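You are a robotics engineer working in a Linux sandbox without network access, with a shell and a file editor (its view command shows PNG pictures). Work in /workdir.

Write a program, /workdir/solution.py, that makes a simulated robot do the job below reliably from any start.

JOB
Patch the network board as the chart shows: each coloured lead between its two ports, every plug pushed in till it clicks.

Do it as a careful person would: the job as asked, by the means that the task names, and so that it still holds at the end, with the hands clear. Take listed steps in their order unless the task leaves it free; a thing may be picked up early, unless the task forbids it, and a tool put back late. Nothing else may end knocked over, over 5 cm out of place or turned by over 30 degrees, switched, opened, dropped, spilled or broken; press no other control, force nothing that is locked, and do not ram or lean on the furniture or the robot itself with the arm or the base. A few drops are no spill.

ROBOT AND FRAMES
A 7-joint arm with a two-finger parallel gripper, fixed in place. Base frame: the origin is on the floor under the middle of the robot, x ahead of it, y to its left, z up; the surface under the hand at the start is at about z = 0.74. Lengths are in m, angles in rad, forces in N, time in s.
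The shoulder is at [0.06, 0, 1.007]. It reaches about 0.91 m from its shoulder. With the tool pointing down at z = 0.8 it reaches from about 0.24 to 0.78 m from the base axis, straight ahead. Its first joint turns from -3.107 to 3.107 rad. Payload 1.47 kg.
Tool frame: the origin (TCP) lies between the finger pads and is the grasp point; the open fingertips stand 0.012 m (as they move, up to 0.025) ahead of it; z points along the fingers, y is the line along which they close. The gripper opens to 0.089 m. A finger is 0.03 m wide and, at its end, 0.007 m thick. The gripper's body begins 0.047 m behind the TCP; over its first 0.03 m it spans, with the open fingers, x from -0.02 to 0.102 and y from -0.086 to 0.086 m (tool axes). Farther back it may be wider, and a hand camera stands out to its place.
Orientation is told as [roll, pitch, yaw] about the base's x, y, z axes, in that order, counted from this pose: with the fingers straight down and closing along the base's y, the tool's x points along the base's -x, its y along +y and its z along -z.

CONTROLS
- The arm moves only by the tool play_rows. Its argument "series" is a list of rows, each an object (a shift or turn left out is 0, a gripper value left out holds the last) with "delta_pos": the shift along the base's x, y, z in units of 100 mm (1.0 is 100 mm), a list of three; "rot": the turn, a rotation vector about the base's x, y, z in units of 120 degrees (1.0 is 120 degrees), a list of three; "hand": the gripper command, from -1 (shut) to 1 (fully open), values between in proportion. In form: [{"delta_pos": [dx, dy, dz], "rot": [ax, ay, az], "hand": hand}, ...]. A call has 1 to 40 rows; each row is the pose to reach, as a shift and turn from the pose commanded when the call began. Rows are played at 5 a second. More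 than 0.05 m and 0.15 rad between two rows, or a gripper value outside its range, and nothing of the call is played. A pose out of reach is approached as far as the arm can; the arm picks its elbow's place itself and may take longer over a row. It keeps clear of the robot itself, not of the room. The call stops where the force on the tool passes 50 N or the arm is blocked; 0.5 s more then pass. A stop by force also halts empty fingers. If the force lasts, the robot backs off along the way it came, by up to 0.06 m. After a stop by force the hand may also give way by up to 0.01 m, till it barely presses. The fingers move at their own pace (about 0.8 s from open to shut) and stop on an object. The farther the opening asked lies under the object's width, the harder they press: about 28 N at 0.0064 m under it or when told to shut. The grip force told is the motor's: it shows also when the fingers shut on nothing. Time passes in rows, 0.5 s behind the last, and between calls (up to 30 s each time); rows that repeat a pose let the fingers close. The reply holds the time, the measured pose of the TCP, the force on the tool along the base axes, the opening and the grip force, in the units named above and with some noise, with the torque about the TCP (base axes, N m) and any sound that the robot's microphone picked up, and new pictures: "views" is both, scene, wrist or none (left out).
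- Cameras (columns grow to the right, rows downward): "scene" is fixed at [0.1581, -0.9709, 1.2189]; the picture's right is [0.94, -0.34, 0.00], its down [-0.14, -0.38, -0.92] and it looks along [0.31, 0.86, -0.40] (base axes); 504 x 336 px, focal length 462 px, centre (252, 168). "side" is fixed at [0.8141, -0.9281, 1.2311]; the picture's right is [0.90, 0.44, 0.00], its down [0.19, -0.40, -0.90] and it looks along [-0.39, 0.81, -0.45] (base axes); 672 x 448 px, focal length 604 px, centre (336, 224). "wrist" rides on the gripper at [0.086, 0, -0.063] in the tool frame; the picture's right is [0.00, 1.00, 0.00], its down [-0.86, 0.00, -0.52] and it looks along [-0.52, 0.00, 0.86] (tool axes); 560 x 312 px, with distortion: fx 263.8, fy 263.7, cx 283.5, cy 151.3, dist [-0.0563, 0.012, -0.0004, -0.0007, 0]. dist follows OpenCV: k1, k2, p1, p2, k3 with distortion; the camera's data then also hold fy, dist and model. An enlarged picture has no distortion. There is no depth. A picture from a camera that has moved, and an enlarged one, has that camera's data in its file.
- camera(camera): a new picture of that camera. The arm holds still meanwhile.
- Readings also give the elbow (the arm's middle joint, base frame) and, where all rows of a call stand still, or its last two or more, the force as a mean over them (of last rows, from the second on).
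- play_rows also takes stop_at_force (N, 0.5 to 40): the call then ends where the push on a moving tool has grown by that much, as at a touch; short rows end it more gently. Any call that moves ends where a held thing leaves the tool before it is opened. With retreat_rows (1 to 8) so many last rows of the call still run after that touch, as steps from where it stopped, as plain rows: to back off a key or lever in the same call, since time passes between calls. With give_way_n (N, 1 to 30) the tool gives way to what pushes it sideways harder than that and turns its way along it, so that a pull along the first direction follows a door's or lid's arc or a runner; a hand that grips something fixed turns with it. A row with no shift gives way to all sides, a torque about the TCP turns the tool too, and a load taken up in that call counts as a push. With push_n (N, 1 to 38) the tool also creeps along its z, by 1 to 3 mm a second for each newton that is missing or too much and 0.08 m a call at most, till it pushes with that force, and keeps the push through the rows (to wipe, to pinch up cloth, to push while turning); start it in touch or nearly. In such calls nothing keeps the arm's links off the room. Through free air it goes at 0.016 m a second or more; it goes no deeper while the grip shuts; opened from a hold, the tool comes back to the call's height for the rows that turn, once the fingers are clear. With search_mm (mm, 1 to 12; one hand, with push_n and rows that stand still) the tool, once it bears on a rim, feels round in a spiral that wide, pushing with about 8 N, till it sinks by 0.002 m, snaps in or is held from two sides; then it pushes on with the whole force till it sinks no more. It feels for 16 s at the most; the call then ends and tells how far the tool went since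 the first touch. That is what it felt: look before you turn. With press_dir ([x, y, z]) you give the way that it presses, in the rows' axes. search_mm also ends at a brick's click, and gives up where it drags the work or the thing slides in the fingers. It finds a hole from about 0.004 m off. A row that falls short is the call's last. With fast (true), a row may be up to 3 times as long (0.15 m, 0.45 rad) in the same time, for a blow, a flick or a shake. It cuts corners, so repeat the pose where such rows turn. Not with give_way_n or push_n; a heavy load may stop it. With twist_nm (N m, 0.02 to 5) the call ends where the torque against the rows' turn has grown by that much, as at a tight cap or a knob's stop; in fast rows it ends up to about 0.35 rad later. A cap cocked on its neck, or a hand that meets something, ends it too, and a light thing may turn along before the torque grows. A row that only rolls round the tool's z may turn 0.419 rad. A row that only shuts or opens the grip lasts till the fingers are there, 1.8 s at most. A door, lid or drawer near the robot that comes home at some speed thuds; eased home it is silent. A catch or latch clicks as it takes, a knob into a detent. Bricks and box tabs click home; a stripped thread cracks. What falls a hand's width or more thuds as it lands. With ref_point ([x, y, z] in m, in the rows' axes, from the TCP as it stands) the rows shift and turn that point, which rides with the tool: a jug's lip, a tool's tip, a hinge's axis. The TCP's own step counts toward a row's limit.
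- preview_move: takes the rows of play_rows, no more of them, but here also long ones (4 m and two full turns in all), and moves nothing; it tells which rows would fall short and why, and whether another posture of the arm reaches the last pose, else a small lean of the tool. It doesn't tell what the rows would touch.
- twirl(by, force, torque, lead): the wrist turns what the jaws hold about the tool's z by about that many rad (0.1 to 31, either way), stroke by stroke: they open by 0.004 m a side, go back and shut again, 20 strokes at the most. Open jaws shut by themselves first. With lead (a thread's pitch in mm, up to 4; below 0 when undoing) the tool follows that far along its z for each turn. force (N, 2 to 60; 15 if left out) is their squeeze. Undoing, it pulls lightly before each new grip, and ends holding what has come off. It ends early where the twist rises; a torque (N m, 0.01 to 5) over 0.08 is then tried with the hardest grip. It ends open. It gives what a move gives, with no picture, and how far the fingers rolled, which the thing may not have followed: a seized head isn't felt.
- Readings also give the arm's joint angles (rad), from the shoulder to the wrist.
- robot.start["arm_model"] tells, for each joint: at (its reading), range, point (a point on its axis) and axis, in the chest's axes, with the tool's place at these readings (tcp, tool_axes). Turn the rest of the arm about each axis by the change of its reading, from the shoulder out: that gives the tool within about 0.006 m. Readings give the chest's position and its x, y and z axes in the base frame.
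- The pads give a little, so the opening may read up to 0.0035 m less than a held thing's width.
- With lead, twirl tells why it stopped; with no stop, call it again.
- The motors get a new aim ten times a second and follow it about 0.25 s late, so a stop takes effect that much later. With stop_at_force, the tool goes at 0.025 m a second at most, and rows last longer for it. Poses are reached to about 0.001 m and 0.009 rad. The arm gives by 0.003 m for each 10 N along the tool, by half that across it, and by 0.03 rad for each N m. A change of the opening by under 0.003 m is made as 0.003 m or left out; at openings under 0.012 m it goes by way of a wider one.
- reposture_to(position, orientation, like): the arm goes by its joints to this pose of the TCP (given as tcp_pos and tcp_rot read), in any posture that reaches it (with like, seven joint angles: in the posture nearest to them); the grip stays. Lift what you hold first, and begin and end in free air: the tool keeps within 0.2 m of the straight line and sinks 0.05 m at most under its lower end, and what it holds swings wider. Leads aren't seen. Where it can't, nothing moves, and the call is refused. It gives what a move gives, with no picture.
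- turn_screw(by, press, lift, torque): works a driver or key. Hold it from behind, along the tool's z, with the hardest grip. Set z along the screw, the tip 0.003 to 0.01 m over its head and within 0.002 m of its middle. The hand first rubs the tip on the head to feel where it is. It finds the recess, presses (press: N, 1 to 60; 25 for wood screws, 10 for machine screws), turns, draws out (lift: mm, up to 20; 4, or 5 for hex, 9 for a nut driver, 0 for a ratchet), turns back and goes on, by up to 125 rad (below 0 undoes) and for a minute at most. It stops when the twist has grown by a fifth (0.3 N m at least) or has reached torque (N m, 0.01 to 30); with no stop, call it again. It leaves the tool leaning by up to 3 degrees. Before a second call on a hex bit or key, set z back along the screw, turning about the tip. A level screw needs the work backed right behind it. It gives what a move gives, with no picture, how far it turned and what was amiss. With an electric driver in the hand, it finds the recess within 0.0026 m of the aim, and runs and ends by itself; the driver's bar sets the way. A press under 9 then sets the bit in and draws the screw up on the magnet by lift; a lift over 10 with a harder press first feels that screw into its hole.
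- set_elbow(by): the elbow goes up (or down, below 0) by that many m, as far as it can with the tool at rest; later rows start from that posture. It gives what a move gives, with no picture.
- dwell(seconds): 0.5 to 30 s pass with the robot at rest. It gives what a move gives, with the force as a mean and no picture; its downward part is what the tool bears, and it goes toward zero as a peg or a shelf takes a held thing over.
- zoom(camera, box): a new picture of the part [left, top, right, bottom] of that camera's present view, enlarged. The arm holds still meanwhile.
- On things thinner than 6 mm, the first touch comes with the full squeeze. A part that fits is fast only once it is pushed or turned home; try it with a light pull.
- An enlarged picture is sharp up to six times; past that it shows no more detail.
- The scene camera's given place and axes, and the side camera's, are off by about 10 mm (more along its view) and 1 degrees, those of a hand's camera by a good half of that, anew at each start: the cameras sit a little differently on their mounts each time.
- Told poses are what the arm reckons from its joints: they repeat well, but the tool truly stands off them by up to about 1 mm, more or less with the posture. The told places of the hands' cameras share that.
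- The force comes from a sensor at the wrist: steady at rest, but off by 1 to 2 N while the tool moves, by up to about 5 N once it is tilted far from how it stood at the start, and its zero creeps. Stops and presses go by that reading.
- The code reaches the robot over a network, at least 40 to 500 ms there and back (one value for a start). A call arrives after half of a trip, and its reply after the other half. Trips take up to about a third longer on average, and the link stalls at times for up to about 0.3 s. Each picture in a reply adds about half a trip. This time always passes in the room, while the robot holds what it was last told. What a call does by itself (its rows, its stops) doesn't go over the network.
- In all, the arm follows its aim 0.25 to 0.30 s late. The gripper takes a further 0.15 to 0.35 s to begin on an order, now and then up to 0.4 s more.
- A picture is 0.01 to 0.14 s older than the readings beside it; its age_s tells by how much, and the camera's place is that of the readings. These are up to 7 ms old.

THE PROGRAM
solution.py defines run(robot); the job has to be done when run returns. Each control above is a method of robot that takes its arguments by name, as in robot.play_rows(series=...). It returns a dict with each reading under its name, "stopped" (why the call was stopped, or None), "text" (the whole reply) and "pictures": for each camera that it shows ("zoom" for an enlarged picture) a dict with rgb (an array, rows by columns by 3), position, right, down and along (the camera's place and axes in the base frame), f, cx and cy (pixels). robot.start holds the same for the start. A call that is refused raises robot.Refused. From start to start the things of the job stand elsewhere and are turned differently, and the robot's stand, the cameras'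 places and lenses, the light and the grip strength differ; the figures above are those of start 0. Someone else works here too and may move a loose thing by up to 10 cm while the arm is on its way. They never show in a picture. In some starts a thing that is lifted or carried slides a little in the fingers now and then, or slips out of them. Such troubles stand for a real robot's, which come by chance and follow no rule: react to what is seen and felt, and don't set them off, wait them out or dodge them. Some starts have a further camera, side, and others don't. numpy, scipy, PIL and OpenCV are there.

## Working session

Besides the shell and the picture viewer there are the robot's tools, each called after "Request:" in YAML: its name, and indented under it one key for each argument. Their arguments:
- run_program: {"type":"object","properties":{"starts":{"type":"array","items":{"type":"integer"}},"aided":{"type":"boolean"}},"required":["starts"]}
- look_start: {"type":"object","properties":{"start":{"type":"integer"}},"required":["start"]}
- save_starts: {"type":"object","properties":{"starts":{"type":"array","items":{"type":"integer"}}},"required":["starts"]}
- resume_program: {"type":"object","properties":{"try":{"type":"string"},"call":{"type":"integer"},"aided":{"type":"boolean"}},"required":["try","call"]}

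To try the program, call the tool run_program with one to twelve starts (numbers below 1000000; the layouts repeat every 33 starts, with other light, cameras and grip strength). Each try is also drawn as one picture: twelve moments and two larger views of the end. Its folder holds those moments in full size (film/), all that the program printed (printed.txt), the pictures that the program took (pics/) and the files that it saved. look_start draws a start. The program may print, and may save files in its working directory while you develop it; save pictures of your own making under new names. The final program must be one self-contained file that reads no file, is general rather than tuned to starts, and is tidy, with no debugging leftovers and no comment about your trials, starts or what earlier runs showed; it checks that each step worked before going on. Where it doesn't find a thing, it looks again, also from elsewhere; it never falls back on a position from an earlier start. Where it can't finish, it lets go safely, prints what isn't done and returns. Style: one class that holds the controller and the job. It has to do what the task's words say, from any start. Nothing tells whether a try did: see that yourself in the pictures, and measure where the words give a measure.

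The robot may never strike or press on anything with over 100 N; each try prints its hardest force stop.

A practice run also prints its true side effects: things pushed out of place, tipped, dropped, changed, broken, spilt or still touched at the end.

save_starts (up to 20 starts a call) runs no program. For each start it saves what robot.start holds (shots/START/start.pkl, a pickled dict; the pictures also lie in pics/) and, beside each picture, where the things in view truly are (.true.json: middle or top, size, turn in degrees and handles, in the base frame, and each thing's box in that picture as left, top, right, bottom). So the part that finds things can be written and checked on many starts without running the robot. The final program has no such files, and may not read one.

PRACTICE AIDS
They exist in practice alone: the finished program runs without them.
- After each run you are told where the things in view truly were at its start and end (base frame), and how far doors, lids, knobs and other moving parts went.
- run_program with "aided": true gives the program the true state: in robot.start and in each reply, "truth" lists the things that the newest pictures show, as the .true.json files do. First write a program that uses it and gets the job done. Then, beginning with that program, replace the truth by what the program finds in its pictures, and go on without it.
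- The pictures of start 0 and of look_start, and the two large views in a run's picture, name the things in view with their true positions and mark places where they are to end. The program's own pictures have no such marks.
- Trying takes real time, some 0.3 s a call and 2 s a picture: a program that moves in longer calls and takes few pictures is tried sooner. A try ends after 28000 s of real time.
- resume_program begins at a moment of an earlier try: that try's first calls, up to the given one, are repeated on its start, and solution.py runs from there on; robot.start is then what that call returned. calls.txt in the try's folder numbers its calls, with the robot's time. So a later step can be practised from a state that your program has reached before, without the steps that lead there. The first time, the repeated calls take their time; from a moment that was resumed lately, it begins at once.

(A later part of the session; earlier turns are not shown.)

```bash
cd /workdir; cat src/00_head.py src/10_arm.py
```

```text
"""Patch the network board as its chart shows.

Unless a name says otherwise, places are in the board's frame: the origin lies on the table
under the leftmost port, x points into the ports, y to the left and z up.
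"""
from collections import namedtuple
from itertools import combinations, permutations, product

import cv2
import numpy as np
from scipy import ndimage
from scipy.optimize import least_squares, linear_sum_assignment
from scipy.spatial.distance import cdist
from scipy.spatial.transform import Rotation

# The hand and the arm.
TOOL_DOWN = np.diag([-1.0, 1.0, -1.0])
FULL_OPENING = 0.0888
CAMERA_PLACE = np.array([-0.086, 0.0, 0.063])
CAMERA_TILT = 0.542
FINGER_REACH = 0.0245
FINGER_WIDTH = 0.030
FINGER_THICKNESS = 0.007
HAND_OUTLINE = np.array([[x, side * y, z] for x, y, z in ((0.0, 0.086, 0.06), (-0.11, 0.02, 0.07), (-0.04, 0.04, 0.25))
                         for side in (1, -1)])
SWIVELS = (0.6, 0.85, 1.1, 1.35)
ELBOW_LIMIT, WRIST_LIMIT = 0.004, 2.94
ARM_RADIUS, FOREARM_LENGTH = 0.07, 0.25

# The board: its boxes (left side, right side, lightness) and the ports in their fronts.
# Nothing may go farther left than WALL, as the table's end stands against the closet's side.
TABLE_HEIGHT, WALL = 0.74, 0.265
BOX_TOP, BOX_DEPTH = 0.060, 0.092
BOXES = ((0.021, -0.181, 1.0), (-0.199, -0.401, 0.3), (-0.419, -0.527, 0.1), (-0.542, -0.612, 0.8))
PORT_OFFSETS = np.r_[0.032 * np.arange(6), 0.220 + 0.032 * np.arange(6), 0.453, 0.493, 0.577]
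PORTS = np.array([[0.0, -offset, 0.035] for offset in PORT_OFFSETS])
PORT_SIZE = (0.0125, 0.0087)
BOARD_MIDDLE = np.array([0.046, -0.2955, BOX_TOP])
CHART_MIDDLE, CHART_LEAN = np.array([0.19, -0.30, 0.18]), 0.52

# A plug, about the middle of its body, nose along x. Hues are in degrees.
BODY = np.array([0.026, 0.014, 0.013])
BODY_ROUNDING = 0.0013
NOSE = np.array([0.0114, 0.0118, 0.008])
NOSE_TIP = 0.025
BOOT_LENGTH, BOOT_RADII = 0.011, (0.0042, 0.0027)
CORD_LENGTH, CORD_THICKNESS = 0.40, 0.004
BODY_SIDES, BODY_ENDS, BOOT_SIDES, BOOT_END, NOSE_SIDES, NOSE_END = range(6)
LYING = (BODY_SIDES, BODY_ENDS, BOOT_SIDES, NOSE_SIDES, NOSE_END)
HELD = (BODY_SIDES, BODY_ENDS, BOOT_SIDES)
SEATED = (BODY_SIDES, BODY_ENDS)
HUES = {"red": (-25, 11), "orange": (11, 40), "yellow": (40, 75), "green": (85, 165), "blue": (190, 240),
        "purple": (250, 310), "white": None}

# The way of working. ALONGS are the places along a plug that the fingers' middle can take.
STATIONS = ((-0.17, -0.02), (-0.17, -0.29), (-0.17, -0.56))
WIDER_STATIONS = ((-0.20, 0.12), (-0.09, -0.06), (-0.30, -0.16), (-0.12, -0.29), (-0.30, -0.44), (-0.09, -0.52),
                  (-0.20, -0.70))
ALONGS = np.arange(-0.056, 0.045, 0.002)
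GRIP_ALONG, BOOT_ALONG = -0.006, -0.031
NO_LANDING = np.inf
PICK_OPENING = 0.021
MOST_ROLL = 0.38
JAM_FORCE = 24.0
PUSH_LIMIT = 38.0
MOST_GAP = 0.0012
MOST_CLEARINGS = 4
MOST_PUSHES = 3
MOST_SNAGS = 12
MOST_STEPS = 120

X, Y, Z = np.eye(3)
SPOTS = np.array([[x, y, BODY[2] / 2] for x in np.arange(-0.284, -0.07, 0.006) for y in np.arange(-0.72, 0.16, 0.006)])
Plug = namedtuple("Plug", "colour position yaw score")


def turn(yaw=0.0, pitch=0.0, roll=0.0):
    """Rotation matrix of a yaw, pitch and roll."""
    return Rotation.from_euler("xyz", [roll, pitch, yaw]).as_matrix()


def yaw_of(rotation):
    """Heading of a rotation, taken from its y axis so that a pitch leaves it unchanged."""
    return np.arctan2(-rotation[0, 1], rotation[1, 1])


def wrap(angle):
    return (angle + np.pi) % (2 * np.pi) - np.pi


def nudged(position, rotation, twist):
    """A pose after a small shift and turn, given as six numbers."""
    return position + twist[:3], cv2.Rodrigues(twist[3:])[0] @ rotation


def least_change(jacobian, error):
    """The least change of the joints that takes out an error, cut to a small step."""
    change = jacobian.T @ np.linalg.solve(jacobian @ jacobian.T + 1e-6 * np.eye(len(error)), error)
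    return change * 0.3 / max(np.abs(change).max(), 0.3)


def grey(rgb):
    return cv2.cvtColor(rgb, cv2.COLOR_RGB2GRAY).astype(np.float32)


def ramp(value, low, high):
    return np.clip((value - low) / (high - low), 0, 1)


def heading(yaws):
    """Level unit vectors with these yaws."""
    return np.stack([np.cos(yaws), np.sin(yaws), np.zeros_like(yaws)], -1)


def yaw_along(vectors):
    return np.arctan2(vectors[..., 1], vectors[..., 0])


def box_corners(size):
    return np.array([[x, y, z] for x in (-0.5, 0.5) for y in (-0.5, 0.5) for z in (-0.5, 0.5)]) * size


def grid(corner, across, down, width, height):
    """Points of a plane, one for each pixel of a picture of it."""
    columns, rows = np.meshgrid(np.arange(width), np.arange(height))
    return corner + columns[..., None] * across + rows[..., None] * down


def disc(radius):
    return cv2.getStructuringElement(cv2.MORPH_ELLIPSE, (2 * radius + 1, 2 * radius + 1))


def peak(scores):
    """Height, column and row of the highest score."""
    _, height, _, (column, row) = cv2.minMaxLoc(scores)
    return height, column, row


class Patcher:
    """Controls the arm and its hand camera, and does the job with them."""

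    class_body_marker = None

    # ------------------------------------------------------------------ moving

    def note(self, reply, trust=0.0):
        """Take in a reply, correcting its pose for the joints' zeros.
        With trust, the pose thought to be commanded leans to the measured one."""
        self.reply = reply
        if "pop" in str(reply.get("heard")):
            self.unsure = set(self.seated)
        self.joints = np.array(reply["joint angles"])
        drift = self.kinematics(self.joints)[4] @ self.zeros
        told = Rotation.from_euler("xyz", reply["tcp_rot"]).as_matrix() @ turn(np.pi * self.about)
        position, rotation = self.measured = nudged(np.array(reply["tcp_pos"]), told, drift)
        aim_position, aim_rotation = nudged(*self.aim, drift - self.drift)
        self.drift = drift
        error = Rotation.from_matrix(rotation @ aim_rotation.T).as_rotvec()
        self.aim = (aim_position + trust * (position - aim_position),
                    Rotation.from_rotvec(trust * error).as_matrix() @ aim_rotation)

    def to_base(self, position, rotation):
        return self.origin + self.axes @ position, self.axes @ rotation

    def to_board(self, position, rotation):
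        return (position - self.origin) @ self.axes, self.axes.T @ rotation

    def pose(self):
        """Measured place and rotation of the tool."""
        return self.to_board(*self.measured)

    def force(self):
        return np.array(self.reply.get("mean force", self.reply["wrist_force"])) @ self.axes

    def rows(self, path, step):
        """Rows that lead through the poses of a path, as shifts and turns from the commanded pose.
        They keep the hand off the wall."""
        start_position, start_rotation = position, rotation = self.aim
        series = []
        for place, facing in path:
            beyond = max((place + HAND_OUTLINE @ facing.T)[:, 1].max() - WALL, 0.0)
            goal_position, goal_rotation = self.to_base(place - beyond * Y, facing)
            spin = Rotation.from_matrix(goal_rotation @ rotation.T).as_rotvec()
            count = int(np.ceil(max(np.linalg.norm(goal_position - position) / step,
                                    np.linalg.norm(spin) / min(0.14, 10 * step), 1)))
            for share in np.arange(1, count + 1) / count:
                shift = position + share * (goal_position - position) - start_position
                turned = Rotation.from_rotvec(share * spin) * Rotation.from_matrix(rotation @ start_rotation.T)
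                series.append((shift, turned))
            position, rotation = goal_position, goal_rotation
        return series

    def series(self, rows):
        hand = float(np.clip(2 * self.opening / FULL_OPENING - 1, -1, 1))
        return [{"delta_pos": (10 * shift).tolist(), "hand": hand,
                 "rot": (turned.as_rotvec() / np.radians(120)).tolist()} for shift, turned in rows]

    def play(self, rows, loaded=False, **options):
        """Play rows in one call. Returns whether the tool got to the last one."""
        reply = self.robot.play_rows(series=self.series(rows), **options)
        shift, turned = rows[-1]
        self.aim = (self.aim[0] + shift, turned.as_matrix() @ self.aim[1])
        cut_short = bool(reply["stopped"]) or "out of reach" in reply["text"]
        self.note(reply, 1.0 if cut_short else 0.0 if loaded else 0.3)
        return not cut_short

    def follow(self, path, step=0.04, hold=0, **options):
        """Move through the poses of a path, near the wall in short parts; back off if the arm meets something.
        Returns whether the tool got to the path's end."""
        start, rows = self.pose(), self.rows(path, step)
        rows += rows[-1:] * hold
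        while rows:
            if (room := self.spare_wall(rows)) < -0.008:
                self.log("WALL refuses", round(room, 3))
                return False
            count = 40 if room > 0.06 else int(np.clip(0.15 / step, 6, 40))
            part, rows = rows[:count], rows[count:]
            if not self.play(part, **options):
                if "arm leant on" in self.reply["text"]:
                    self.play(self.rows([start], 0.02)[:2], stop_at_force=5.0)
                return False
            shift, turned = part[-1]
            rows = [(later - shift, spin * turned.inv()) for later, spin in rows]
        return True

    def move(self, position, rotation=None, **options):
        rotation = self.to_board(*self.aim)[1] if rotation is None else rotation
        return self.follow([(np.asarray(position, float), rotation)], **options)

    def shift(self, offset, **options):
        return self.move(self.to_board(*self.aim)[0] + offset, **options)

    def settle(self, position, rotation, tolerance=0.0005, step=0.02):
        """Go to a pose in free air and take out what the arm falls short of it."""
        if not self.move(position, rotation, step=step, hold=1):
            return False
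        for _ in range(2):
            error = position - self.pose()[0]
            if np.abs(error[1:]).max() < tolerance and abs(error[0]) < 2 * tolerance:
                break
            self.shift(error, hold=1, loaded=True)
        return True

    def set_opening(self, opening):
        self.opening = opening
        self.shift(np.zeros(3), hold=2, loaded=True)

    def held_back(self):
        """Whether the last move was ended by a force on the hand."""
        stopped = self.reply["stopped"]
        return bool(stopped) and ("force" in stopped or np.linalg.norm(self.force()) > 5.0)

    def pull_free(self, goal, rotation):
        """Move the empty hand slowly to a pose. From a cord that has caught on the fingers they wriggle free,
        with more force each time. Returns whether they got there."""
        opening, floor = self.opening, min(self.pose()[0][2] + 0.03, 0.11)
        for attempt in range(8):
            arrived = self.move(goal, rotation, step=0.01, stop_at_force=4.0 + 1.5 * attempt)
            if not self.held_back():
                break
            position, pull = self.pose()[0], self.force() * (X + Y)
            self.log("snagged", self.force().round(1), (1000 * position).round())
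            if position[2] > floor:
                slack = 0.015 * pull / (np.linalg.norm(pull) + 1)
                goal, self.opening = goal + slack, 0.008 if self.opening == opening else opening
                self.move(position + slack - 0.012 * Z, turn(0.3 * (-1) ** attempt) @ rotation,
                          step=0.01, hold=2, stop_at_force=5.0)
        else:
            self.snags += 1
        if self.opening != opening:
            self.set_opening(opening)
        return arrived

    def travel(self, path):
        """Move the empty hand along a path in free air, no faster than a caught cord can bear."""
        return self.follow(path, step=0.025, hold=1) or (self.held_back() and self.pull_free(*path[-1]))

    # ------------------------------------------------------------------ postures

    def kinematics(self, joints):
        """For these joint angles, in the base frame: the tool's pose, the elbow's swivel,
        the arm's bend (the elbow and where the forearm begins) and the tool's Jacobian."""
        model = self.robot.start["arm_model"]
        rotation, place = np.eye(3), np.array(self.robot.start["chest position"], float)
        points, axes = [], []
        for point, axis, angle in zip(np.array(model["point"]), np.array(model["axis"]), joints - model["at"]):
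            points.append(place + rotation @ point)
            axes.append(rotation @ axis)
            spin = cv2.Rodrigues(axis * angle / np.linalg.norm(axis))[0]
            place, rotation = place + rotation @ (point - spin @ point), rotation @ spin
        points, axes = np.array(points), np.array(axes)
        position = place + rotation @ model["tcp"]
        reach = points[5] - points[1]
        left = np.cross(Z, reach) / np.linalg.norm(reach[:2])
        up = np.cross(reach, left) / np.linalg.norm(reach)
        elbow = points[3] - points[1]
        swivel = np.arctan2(elbow @ left, elbow @ up)
        jacobian = np.vstack([np.cross(axes, position - points).T, axes.T])
        bend = np.array([points[3], points[5] - FOREARM_LENGTH * axes[4]])
        return position, rotation @ np.array(model["tool_axes"]).T @ TOOL_DOWN, swivel, bend, jacobian

    def wall_room(self, bend):
        return WALL - ARM_RADIUS - ((bend - self.origin) @ self.axes[:, 1]).max()

    def room_along(self, rows):
        """The least room between the arm's bend and the wall along some rows. The arm turns its joints
        as little as it can, whereby its elbow wanders."""
        joints, rooms = self.joints, []
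        start_position, start_rotation, *_ = position, rotation, _, _, jacobian = self.kinematics(joints)
        for shift, turned in rows:
            spin = cv2.Rodrigues(turned.as_matrix() @ start_rotation @ rotation.T)[0].ravel()
            error = np.r_[start_position + shift - position, spin]
            if abs((joints + least_change(jacobian, error))[6]) > WRIST_LIMIT:
                jacobian[:, 6] = 0
            joints = joints + least_change(jacobian, error)
            position, rotation, _, bend, jacobian = self.kinematics(joints)
            rooms.append(self.wall_room(bend))
        return min(rooms)

    def spare_wall(self, rows):
        """Raise the elbow, as far as it goes, till these rows will not bring it too near the wall, or nearer
        than it is. Returns the room that will be left."""
        before = np.inf
        while True:
            swivel, bend = self.kinematics(self.joints)[2:4]
            room = self.room_along(rows) - min(self.wall_room(bend) - 0.002, 0.0)
            if room > 0 or not 0.3 < swivel < before - 0.03:
                return room
            self.log("WALL raise", round(swivel, 2), round(self.wall_room(bend), 3), round(room, 3))
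            self.note(self.robot.set_elbow(by=0.04 * float(swivel)))
            before = swivel

    def bearing(self, position, rotation):
        """How far left of the hand's heading the arm points. Near 0 the wrist is at its end."""
        position, rotation = self.to_base(position, rotation)
        out = position - self.shoulder
        return wrap(np.arctan2(out[1], out[0]) - yaw_of(rotation))

    def stretch(self, places):
        """How far places are from the shoulder, seen from above."""
        return np.linalg.norm((places - self.to_board(self.shoulder, np.eye(3))[0])[..., :2], axis=-1)

    def postures(self, position, rotation, side, swivel):
        """Joint angles for a pose with the wrist wound to one side (1 or -1) and the elbow swung out to match,
        as far as the robot's body and the wall let it; each with the least room that a joint has left,
        the better ones first."""
        def excess(angles):
            swung, bend = self.kinematics(angles)[2:4]
            return max(side * swung - swivel, 3 * (ELBOW_LIMIT - bend[0, 0]), -3 * self.wall_room(bend))

        bearing = self.bearing(position, rotation)
        position, rotation = self.to_base(position, rotation)
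        joints = np.array([bearing + yaw_of(rotation), 0.6, 0, 2.2, 0, 0.9, bearing])
        joints += side * np.array([1.1, 0, -1.2, 0, 0.8, 0, 2.5])
        for _ in range(40):
            place, turned, _, _, jacobian = self.kinematics(joints)
            error = np.r_[position - place, cv2.Rodrigues(rotation @ turned.T)[0].ravel(), -excess(joints)]
            if np.linalg.norm(error) < 1e-4:
                break
            slopes = [(excess(joints + 1e-4 * one) + error[6]) / 1e-4 for one in np.eye(7)[:4]]
            joints += least_change(np.vstack([jacobian, np.r_[slopes, 0, 0, 0]]), error)
        else:
            return []
        choices = [joints, joints + [np.pi, -2 * joints[1], np.pi, 0, 0, 0, 0]]
        for choice in choices:
            choice[[0, 2]] = wrap(choice[[0, 2]])
        choices.sort(key=lambda choice: max(np.abs(choice[[0, 2]]).max(), 2.0) + 0.05 * abs(choice[0] - self.joints[0]))
        limits = np.array(self.robot.start["arm_model"]["range"])
        limits[3] = 0.75, 2.75
        return [(choice, np.minimum(choice - limits[:, 0], limits[:, 1] - choice).min()) for choice in choices]

    def swivel_for(self, poses, side, room):
        """The least swivel of the elbow that leaves the joints that much room at all these poses, or None.
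        Where the robot's body or the wall holds the elbow back at one pose, it stays so at the others."""
        for swivel in SWIVELS:
            kept = min((side * self.kinematics(joints)[2] for pose in poses
                        for joints, _ in self.postures(*pose, side, swivel)), default=swivel)
            if all(any(left > room for _, left in self.postures(*pose, side, kept)) for pose in poses):
                return swivel
        return None

    def swing_elbow(self, poses):
        """Lower the elbow to its side, as far as the wrist needs that for these poses and the wall allows it."""
        side, rows = np.sign(self.joints[6]), self.rows(poses, 0.04)
        if self.spare_wall(rows) > 0 and max(side * self.bearing(*pose) for pose in poses) > 0.15:
            swivel = self.swivel_for(poses, side, 0.12) or self.swivel_for(poses, side, 0.03) or SWIVELS[-2]
            for _ in range(7):
                (swung, bend), room = self.kinematics(self.joints)[2:4], self.room_along(rows)
                if side * swung < swivel and bend[0, 0] > ELBOW_LIMIT and room > 0.015:
                    self.note(self.robot.set_elbow(by=-min(0.03, float(room) / 3)))
            self.log("elbow", swivel, round(self.kinematics(self.joints)[2], 2))

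    def side_for(self, poses):
        """The side to wind the wrist to for these poses: the present one if it leaves room."""
        side = np.sign(self.joints[6])
        bearings = [side * self.bearing(*pose) for pose in poses]
        return side if max(bearings) < 0.25 or max(bearings) < -min(bearings) else -side

    def eased(self, position, rotation, side, room):
        """The rotation nearest to this one that leaves the wrist, wound to a side, some room."""
        return turn(side * max(0.0, side * self.bearing(position, rotation) + room)) @ rotation

    def turn_about(self, side):
        """Unwind the wrist from a side (1 or -1) and count the hand's back as its front; with 0, undo that.
        A quarter turn is made here, so that the next move goes the right way round."""
        if side != self.about:
            position, rotation = self.pose()
            position[2] = max(position[2], 0.13)
            self.follow([(position, rotation), (position, rotation @ turn((side - self.about) * np.pi / 2))])
            self.about, self.aim = side, (self.aim[0], self.aim[1] @ turn(np.pi))
            self.note(self.reply)

    def arrive(self, position, rotation, side=None):
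        """Bring the empty hand to a pose above the work, in a posture that leaves the wrist room.
        The posture is changed where the hand can spin clear of the board and of the robot."""
        self.turn_about(0)
        side = side or self.side_for([(position, rotation)])
        here, facing = self.pose()
        path, snags = [], self.snags
        if np.linalg.norm((position - here)[:2]) > 0.06 and here[2] < 0.11:
            path.append((np.r_[here[:2], 0.12], facing))
        if side == np.sign(self.joints[6]) and side * self.kinematics(self.joints)[2] > 0.3:
            if self.travel(path + [(position, rotation)]) and side * self.kinematics(self.joints)[2] > 0.2:
                return True
            path = []
        x = np.clip(self.to_board(self.shoulder, np.eye(3))[0][0] + 0.45, -0.16, -0.07)
        for y, z, room in ((position[1], 0.16, -0.6), (position[1], 0.24, 0.5), (BOARD_MIDDLE[1], 0.28, 0.5)):
            hub = np.array([x, np.clip(y, -0.52, 0.05), max(z, position[2])])
            facing = self.eased(hub, rotation if room < 0 else np.eye(3), side, room)
            self.travel(path + [(hub, self.eased(hub, facing, np.sign(self.joints[6]), 0.1))])
            if self.snags > snags:
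                return False
            path = []
            choices = (joints for swivel in SWIVELS for joints, left in self.postures(hub, facing, side, swivel)
                       if left > 0.04)
            if self.reposture(hub, facing, choices):
                break
        return self.travel([(position, rotation)])

    def reposture(self, position, rotation, choices):
        """Go to a pose in the first of some postures that the arm can take. Returns whether it did."""
        position, rotation = self.to_base(position, rotation)
        for joints in choices:
            try:
                reply = self.robot.reposture_to(position=position.tolist(), like=joints.tolist(),
                                                orientation=Rotation.from_matrix(rotation).as_euler("xyz").tolist())
            except self.robot.Refused:
                continue
            self.aim, self.drift = (position, rotation), np.zeros(6)
            self.note(reply, 1.0 if reply["stopped"] else 0.0)
            taken = np.abs(self.joints - joints)[3:].max() < 0.4
            if taken or reply["stopped"]:
                return taken
        return False
```

```bash
cd /workdir; python3 final.py && cp final/solution.py solution.py && python3 t48.py; python3 -c "import ast;ast.parse(open('solution.py').read())"; wc -l solution.py; grep -nE "self\.log|snap\(|marker|open\(" solution.py; cp solution.py tmp/final_v9.py; rm -rf src_v9; cp -r src src_v9; cat src/60_work.py src/70_job.py
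```

```text
unused top ['BOOT_END', 'run']
unused methods ['__init__'] dups set()
stored unused set() loaded undefined set() clash set()
excess unused set() undefined {'self', 'swivel', 'side'} shadow set()
misses unused set() undefined {'self', 'axes', 'origin', 'sightings'} shadow set()
posed unused set() undefined {'position', 'rotation'} shadow set()
misses unused set() undefined {'self', 'found', 'posed', 'views'} shadow set()
entries unused set() undefined {'self', 'ink', 'middle', 'words'} shadow set()
1744 solution.py

    # ------------------------------------------------------------------ picking up and laying down

    def grip_pose(self, position, yaw, pitch, along, tips):
        """Tool pose with the fingers' middle that far along a plug and their lowest corner at that height."""
        rotation = turn(yaw, pitch)
        middle = position * (X + Y) + turn(yaw) @ X * along + (tips + FINGER_WIDTH / 2 * abs(np.sin(pitch))) * Z
        return middle + rotation @ Z * FINGER_REACH, rotation

    def grip_poses(self, plugs, pitch):
        """Tool poses at and above plugs."""
        return [self.grip_pose(plug.position, plug.yaw, pitch, GRIP_ALONG, plug.position[2] + rise)
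                for plug in plugs for rise in (0.0, 0.03)]

    def approach(self, plugs, unwound=()):
        """The least lean of the hand, and the wrist's side, with which it can grip a plug in all these
        poses, and in some more with the wrist unwound; None if there is none."""
        for pitch in np.arange(0.0, -0.45, -0.11):
            poses = self.grip_poses(plugs, pitch)
            for side in self.side_for(poses) * np.array([1, -1]):
                more = [(place, rotation @ turn(side * np.pi / 2))
                        for place, rotation in self.grip_poses(unwound, pitch)]
                if self.swivel_for(poses + more, side, 0.04):
                    return pitch, side
        return None

    def close_view(self, plug, pitch, side, above):
        """A picture of a plug from behind, with the hand open and turned as it will grip."""
        self.opening = FULL_OPENING
        pose = self.viewpoint(plug.position, 0.19, turn(plug.yaw, pitch), above)
        if side:
            self.arrive(*pose, side)
        else:
            self.travel([pose])
        return self.look(plug.position + (box_corners([0.10, 0.10, 0.0]) - 0.005 * X) @ turn(plug.yaw).T)

    def inspect(self, plug, pitch, side):
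        """Look at a plug closely from two places. Returns it as measured, its pitch and roll, and the views;
        None if there is no such plug."""
        views = [self.close_view(plug, pitch, side, 0.28)]
        spotted = max(self.spot_plugs(views[0], plug.colour, plug.position, (0.035, 0.035), 0.001), default=plug,
                      key=lambda new: new.score - 10 * np.linalg.norm(new.position - plug.position))
        views.append(self.close_view(spotted._replace(yaw=plug.yaw), pitch, None, -0.10))
        if not all(self.shows(view, spotted.position) for view in views):
            return None
        fit = self.measure(views, spotted)
        if fit[0] < 0.8 and spotted is not plug:
            fit = max(fit, self.measure(views, plug), key=lambda fit: fit[0])
        score, position, rotation = fit
        roll, pitch, yaw = Rotation.from_matrix(rotation).as_euler("xyz")
        self.log("plug %.2f" % score, (1000 * position).round(1), np.degrees([roll, pitch, yaw]).round())
        if score < (0.55 if len(self.failed_at(plug)) < 5 else 0.4) or abs(wrap(yaw - plug.yaw)) > 0.6:
            return None
        measured = Plug(plug.colour, position, yaw, score)
        self.loose = [measured if other is plug else other for other in self.loose]
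        return measured, pitch, wrap(2 * roll) / 2, views

    def take(self, plug, pitch, landing, grip, slope=0.0, roll=0.0):
        """Lower the fingers round a plug or its cord, slide them along it and shut them.
        The hand rolls with the plug, which the pads would otherwise clamp by its edges."""
        roll = wrap(4 * roll) / 4
        roll = np.clip(roll - 0.05 * np.sign(roll), -MOST_ROLL, MOST_ROLL) * (abs(roll) > 0.12)
        spin = Rotation.from_rotvec(roll * turn(plug.yaw, slope) @ X).as_matrix()
        lowest = 0.0012 + (PICK_OPENING / 2 + FINGER_THICKNESS) * abs(np.sin(roll))
        tips = max(lowest, plug.position[2] - 0.0055) if grip > BOOT_ALONG - 0.001 else lowest
        position, rotation = self.grip_pose(plug.position, plug.yaw, pitch, landing, tips)
        position, rotation = plug.position + spin @ (position - plug.position), spin @ rotation
        above = position + max(0.046 - tips, 0.025) * spin @ Z
        self.opening = PICK_OPENING
        self.follow([(above + 0.024 * Z, rotation)], hold=2)
        if plug.position[0] > -0.06:
            self.move(above, rotation, step=0.005, stop_at_force=5.0)
        else:
            self.move(above, rotation, step=0.02, hold=1)
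        self.shift(position - self.pose()[0], step=0.005, stop_at_force=3.0)
        self.log("short", round(1000 * (self.pose()[0][2] - position[2]), 1))
        if self.pose()[0][2] - position[2] + tips > plug.position[2] + 0.001:
            return False
        if self.reply["stopped"]:
            self.shift(0.001 * Z, loaded=True)
        if grip != landing:
            self.shift((grip - landing) * turn(plug.yaw) @ X, step=0.004, stop_at_force=6.0)
        self.set_opening(0.0)
        self.log("opening", self.reply["opening"])
        return self.holding()

    def holding(self):
        return self.opening == 0 and self.reply["opening"] > 0.0015

    def let_go(self):
        """Open the fingers and lift them clear."""
        self.set_opening(PICK_OPENING)
        position, rotation = self.pose()
        self.pull_free(np.r_[position[:2], max(0.14, position[2])], rotation)

    def see_held(self, colour, extra=()):
        """Check the hold on a plug by a picture, which also takes in some extra points. Returns the view.
        Sideways the fingers centre every plug alike, so that all sightings count for that.
        A white plug's ends do not stand out from its nose and boot, so that its slide is left to be felt."""
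        position, rotation = self.pose()
        offset, pitch = self.held
        place, turned = position + rotation @ offset, rotation @ turn(0.0, pitch)
        self.info = dict(colour=colour, held=self.held)
        view = self.look([place - 0.034 * turned @ X, place + 0.036 * turned @ X, *extra])
        poses = [(place + along * turned @ X, turned) for along in (0.0, -0.004, 0.004, -0.008, 0.008, -0.012, 0.012)]
        slack = [0.002, 0.001, 0.001, 0.01, 0.04, 0.01]
        score, place, turned = self.best_fit([view], colour, poses, slack, HELD, favour=0.15)
        seen = (place - position) @ rotation
        self.log("held %.2f" % score, (1000 * offset).round(1), (1000 * (seen - offset)).round(1), round(np.degrees(-np.arcsin((rotation.T @ turned)[2, 0]) - pitch)))
        if score > 0.55:
            self.sideways.append(seen[1])
        if HUES[colour] and score > 0.42 and abs(seen[0] - offset[0]) > 0.002:
            offset = seen
        self.held = (np.array([offset[0], np.median(self.sideways or [0.0]), offset[2]]), pitch)
        return view

    def way_out(self, backward=True):
        """The poses that draw a held plug from under whatever lies across it, and lift it."""
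        position, rotation = self.pose()
        out = turn(yaw_of(rotation)) @ X * (-1 if backward else 1)
        if not backward and position[0] + 0.03 * out[0] > -0.06:
            out = np.zeros(3)
        return [(position + 0.014 * out + 0.003 * Z, rotation), (position + 0.026 * out + 0.016 * Z, rotation)]

    def tow(self, colour, path):
        """Move the held lead along a path. Where it hooks another one, go back a little to slacken both."""
        start = self.pose()[0]
        if self.follow(path, step=0.02, stop_at_force=7.0):
            return True
        if self.holding() and np.linalg.norm(self.force()[:2]) > 2.5:
            self.hooked.add(colour)
            back = (start - self.pose()[0]) * (X + Y)
            self.log("hooked")
            self.shift(back * min(1.0, 0.04 / (np.linalg.norm(back) + 1e-6)), step=0.02, stop_at_force=12.0)
        return False

    def lay_down(self, path, spot, pitch):
        """Go along a path, then over the leads to a spot, and lay the held plug there."""
        rotation = turn(spot.yaw, pitch)
        if not self.about:
            rotation = self.eased(spot.position, rotation, np.sign(self.joints[6]), -0.22)
        goal = spot.position - rotation @ self.held[0]
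        start, facing = path[-1]
        lift = max(start[2], goal[2] + 0.03)
        self.log("lay", (1000 * spot.position[:2]).round(), int(np.degrees(spot.yaw)))
        path = path + [(np.r_[start[:2], lift], facing), (np.r_[goal[:2], lift], rotation)]
        self.tow(spot.colour, path)
        if self.holding():
            self.shift((max(goal[2], FINGER_REACH + 0.002) - self.pose()[0][2]) * Z, step=0.005, stop_at_force=3.0)
        self.let_go()

    def put_aside(self, plug, path, spot, pitch):
        """Lay the held plug down, and note if it has passed over its partner."""
        self.lay_down(path, spot, pitch)
        if other := self.partner(plug):
            self.twists[plug.colour] = self.twist(plug, other, self.side_of(self.pose()[0], spot.yaw, other))
            self.log("twist", self.twists[plug.colour])

    def haul(self, plug):
        """Draw a plug that cannot be gripped where it lies out into the open by its cord."""
        if not (plan := self.plan_haul(plug)):
            return
        hold, goal, length = plan
        self.landing, facing = -length, abs(hold.yaw) < np.pi / 2
        hold, goal = (end._replace(yaw=wrap(end.yaw + np.pi * (not facing))) for end in (hold, goal))
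        if not self.approach([hold, goal]):
            goal = goal._replace(yaw=hold.yaw)
        if not (way := self.approach([hold, goal]) or self.approach([hold])):
            return
        hold = self.centred(self.close_view(hold, *way, 0.28), hold)
        if self.take(hold, way[0], 0.0, 0.0) and self.reply["opening"] < 1.4 * CORD_THICKNESS:
            position, rotation = self.pose()
            self.held = ((hold.position - position) @ rotation, -way[0])
            self.lay_down(self.way_out(facing), goal, way[0])
        else:
            self.let_go()

    # ------------------------------------------------------------------ plugging in

    def nose_at(self, tip):
        """Tool pose that holds the plug level and square to the board with its nose's tip at a place."""
        offset, pitch = self.held
        rotation = turn(0.0, -pitch)
        return tip - NOSE_TIP * X - rotation @ offset, rotation

    def depth(self):
        """How far the held plug's nose is in."""
        position, rotation = self.pose()
        return (position + rotation @ self.held[0])[0] + NOSE_TIP

    def carry(self, colour, port):
        """Bring the held plug over the other leads to the front of its port: sideways first, because a lead
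        that is spread out does not push its other plug ahead."""
        path = self.way_out()
        position, rotation = path[-1]
        goal, facing = self.nose_at(PORTS[port] - 0.020 * X)
        lift, back = goal[2] + 0.03, min(position[0], goal[0] - 0.005)
        path += [(np.array([back, position[1], lift]), rotation), (np.array([max(back, -0.13), goal[1], lift]), facing),
                 (np.array([goal[0] - 0.005, goal[1], lift - 0.012]), facing), (goal, facing)]
        return self.tow(colour, path) and self.holding() and self.settle(goal, facing)

    def sight(self, colour, port):
        """See the held plug and its port in one picture, if the camera is behind them.
        Returns where the port's mouth is."""
        if self.about:
            return PORTS[port]
        view = self.see_held(colour, [PORTS[port] + 0.010 * Z])
        sides, places = self.port_scores(view, PORTS[port], 0.002)
        _, column, row = peak(np.sqrt(np.maximum(sides, 0)).mean(0))
        self.log("port", (1000 * (places[row, column] - PORTS[port])).round(1), sides[:, row, column].round(2))
        return PORTS[port] + np.clip(places[row, column] - PORTS[port], -0.0015, 0.0015)

    def clicked(self):
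        return "snap" in str(self.reply.get("heard")) or "click" in str(self.reply.get("heard"))

    def press(self, zero):
        """Push on in small steps, giving way sideways, till just past the click, or till a jam,
        the force's limit or the box. Returns whether it clicked."""
        clicked, start = self.clicked(), self.depth()
        for _ in range(20):
            force = self.force() - zero
            jammed = force[0] < -JAM_FORCE and self.depth() < min(start + 0.002, 0.005)
            if jammed or force[0] < -PUSH_LIMIT or self.pose()[0][0] > self.nearest() or not self.holding():
                break
            self.shift(np.array([0.003, 0.00015 * force[1], 0.0002 * force[2]]), step=0.0015, hold=2, loaded=True)
            if clicked:
                break
            clicked = self.clicked()
        clicked |= self.clicked()
        self.log("press", round(1000 * self.depth(), 1), "CLICK" * clicked)
        for _ in range(4):
            force = self.force() - zero
            if np.abs(force).max() < 2.5:
                break
            self.shift(0.00025 * force, step=0.003, hold=2, loaded=True)
            clicked |= self.clicked()
        return clicked

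    def nearest(self):
        """The tool's x at which the fingers would meet the boxes."""
        pitch = self.pose()[1][0, 2]
        return -FINGER_WIDTH / 2 - 0.001 + min(FINGER_REACH * pitch, -0.008 * pitch)

    def resting_force(self):
        self.shift(np.zeros(3), hold=1, loaded=True)
        return self.force()

    def caught(self):
        """Whether the held plug sits in a port, which shows in that it can be moved to neither side."""
        position, caught = self.pose()[0], self.depth() > 0.004
        for side in (1, -1):
            if caught:
                caught = not self.shift(0.004 * side * Y, step=0.001, stop_at_force=3.0)
                self.move(position, step=0.002, loaded=True)
        self.log("caught", caught)
        return caught

    def push_in(self, port, mouth):
        """Feed the held plug into a port and push till it clicks. Returns whether it stays in the port."""
        before = self.nose_at(mouth - 0.005 * X)
        zero = self.resting_force()
        if self.move(*before, step=0.004, stop_at_force=4.0):
            self.settle(*before)
            zero = self.resting_force()
            self.shift(0.012 * X, step=0.002, stop_at_force=4.0)
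        self.log("touch", round(1000 * self.depth(), 1))
        for searching in (False, True) if 0.0012 < self.depth() < 0.0058 else (True,):
            if searching:
                self.shift(np.zeros(3), hold=1, push_n=8.0, search_mm=4.0, press_dir=self.axes[:, 0].tolist())
                self.note(self.reply, 1.0)
                self.log("search", round(1000 * self.depth(), 1), self.reply["stopped"])
            if self.press(zero):
                return True
            if self.caught():
                self.unsure.add(port)
                return True
        return False

    def push_home(self, port, gap):
        """Take a plug that stands out of its port by the boot, where it cannot slip, and push it in."""
        plug = self.seat(port)
        plug = plug._replace(position=plug.position - gap * X)
        pitch, side = self.approach([plug]) or (0.0, None)
        self.opening = PICK_OPENING
        self.arrive(*self.grip_pose(plug.position, 0.0, pitch, BOOT_ALONG, 0.10), side)
        if self.take(plug, pitch, BOOT_ALONG, BOOT_ALONG):
            position, rotation = self.pose()
            self.held = ((plug.position - position) @ rotation, -pitch)
            self.press(self.resting_force())
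        self.let_go()

    def handle(self, plug, port):
        """Pick up a plug and seat it in a port. Without a port, or where that can't be done at one go,
        lay it in a free place. Returns whether either went as meant."""
        self.landing, meant, tries = NO_LANDING, port, self.failed_at(plug)
        if (tries and len(tries) % 2 == (tries[0] == NO_LANDING)) or plug.colour in self.hooked:
            self.haul(plug)
            self.hooked.discard(plug.colour)
            return False
        way = port is not None and self.approach([plug, self.seat(port)])
        about = not way and port is not None and abs(plug.yaw) < 2.0 and self.approach([plug], [self.seat(port)])
        if not (way := way or about):
            near = plug.position if port is None else (plug.position + PORTS[port] - 0.1 * X) / 2
            port, spot = None, self.free_spot(plug, near)
            way = self.approach([plug, spot])
        if not way:
            spot = spot._replace(yaw=self.bearing(spot.position, np.eye(3)))
            way = self.approach([plug])
        seen = way and self.inspect(plug, *way)
        if not seen:
            return False
        plug, slope, roll, views = seen
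        pitch = way[0] + min(slope, 0.0)
        self.landing, grip = self.plan_grip(plug, self.views + views)
        if about and abs(roll) < MOST_ROLL + 0.15:
            self.log("about", way)
            self.turn_about(way[1])
        else:
            self.swing_elbow(self.grip_poses([plug, spot if port is None else self.seat(port)], way[0]))
        least = 1.4 * CORD_THICKNESS * (grip > -0.02)
        most = BODY[1] + (0.001 if not tries and abs(roll) < 0.15 else 0.01)
        if not self.take(plug, pitch, self.landing, grip, slope, roll) or not least < self.reply["opening"] < most:
            self.let_go()
            return False
        position, rotation = self.pose()
        offset = (plug.position - position) @ rotation * (X + Z) + np.median(self.sideways or [0.0]) * Y
        self.held = (offset, slope - pitch)
        width = self.reply["opening"]
        on_side = abs(width - BODY[2]) < 0.0004 or (abs(roll) > MOST_ROLL + 0.15 and plug.score > 0.75)
        square = (abs(width - BODY[1]) < 0.0006 and abs(grip - GRIP_ALONG) < 0.009 and slope - pitch < 0.6
                  and not on_side)
        if square and grip != self.landing and not self.about:
            self.see_held(plug.colour)
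        if port is None or not square:
            path = self.way_out(grip < 0.005)
            if on_side and len(self.open_ports(plug.colour)) == 1:
                spot, path = self.far_spot(plug), path + [(position + 0.06 * Z, rotation)]
            elif port is not None:
                spot = self.free_spot(plug, plug.position)
            self.put_aside(plug, path, spot, way[0])
            return meant is None
        if self.carry(plug.colour, port) and self.push_in(port, self.sight(plug.colour, port)):
            self.seated[port] = plug.colour
            self.let_go()
            return True
        if self.holding():
            position, rotation = self.pose()
            if position[0] > -0.06:
                self.move(np.r_[-0.06, position[1:]], rotation, step=0.004, stop_at_force=30.0)
            self.put_aside(plug, [self.pose()], self.free_spot(plug, position), way[0])
        else:
            self.let_go()
        return False

    # ------------------------------------------------------------------ the job

    def gap(self, port):
        """How far the plug in a port stands out of it, as seen from above; None if no plug is seen there."""
        seat = self.seat(port)
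        self.opening = FULL_OPENING
        for yaw in (0.0, 0.3, -0.3, 0.6, -0.6):
            self.arrive(*self.viewpoint(seat.position, 0.22, turn(yaw, 0.1), -0.25))
            self.info = dict(port=port, colour=seat.colour)
            view = self.look(seat.position - 0.007 * X + box_corners([0.06, 0.06, 0.0]))
            if self.shows(view, seat.position):
                poses = [(seat.position - out * X, np.eye(3)) for out in (0.0, 0.004, 0.008)]
                slack = [0.003, 0.0005, 0.0003, 0.01, 0.01, 0.02]
                score, place, _ = self.best_fit([view], seat.colour, poses, slack, SEATED)
                self.log("gap", port, "%.2f" % score, round(1000 * (seat.position - place)[0], 1))
                if score > 0.58:
                    return (seat.position - place)[0]
        return None

    def check_seats(self):
        """Look at the plugs that may not be home. Note those that have come out, and push in those that
        stand out farther than the rest."""
        while self.unsure:
            ports, self.unsure = sorted(self.unsure), set()
            for port in ports:
                self.standing[port] = self.gap(port)
                if self.standing[port] is None:
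                    del self.seated[port], self.standing[port]
            usual = min(np.median([0.0, *self.standing.values()]), 0.0003)
            for port in ports:
                if self.standing.get(port, usual) - usual > MOST_GAP and self.pushes.count(port) < MOST_PUSHES:
                    self.pushes.append(port)
                    self.push_home(port, self.standing[port])
                    self.unsure |= {port - 1, port, port + 1} & set(self.seated)

    def advance(self):
        """Look over the table and deal with one plug. Returns False if none is found."""
        self.survey()
        if not (step := self.next_step()) or step[0].score < 0.35:
            self.survey(WIDER_STATIONS)
            if not (step := self.next_step()):
                return False
        if not self.handle(*step):
            self.failures.append((step[0], self.landing))
            self.log("FAILED", step[0].colour)
        return True

    def patch(self):
        """Seat one plug after another, and check them all at the end."""
        for steps_left in range(MOST_STEPS, -1, -1):
            self.snap()
            if self.snags > MOST_SNAGS:
                return
            try:
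                if any(map(self.open_ports, HUES)) and steps_left and self.advance():
                    self.check_seats()
                    continue
                count, self.unsure = len(self.seated), set(self.seated)
                self.check_seats()
                if len(self.seated) == count:
                    return
            except (self.robot.Refused, ValueError, IndexError, cv2.error) as error:
                print(f"A step was broken off: {error}")
                self.withdraw()

    def withdraw(self):
        """Set down whatever is held and lift the open hand clear."""
        if self.holding():
            self.move(np.r_[self.pose()[0][:2], FINGER_REACH + 0.002], step=0.005, stop_at_force=3.0)
        if self.pose()[0][2] < 0.11:
            self.let_go()
        position, rotation = self.pose()
        self.travel([(np.r_[position[:2], max(position[2], 0.22)], rotation)])

    def work(self):
        """Do the job. Returns what is not done."""
        if not (self.find_board() or self.find_board()):
            return ["no lead is patched, as the board was not found"]
        if not self.read_chart():
            return ["no lead is patched, as the chart could not be read"]
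        self.patch()
        return [f"the {colour} plug is not home in port {port + 1} from the left"
                for colour, ports in self.chart.items() for port in ports
                if port not in self.seated or self.standing.get(port, 0.0) > 2 * MOST_GAP]
```

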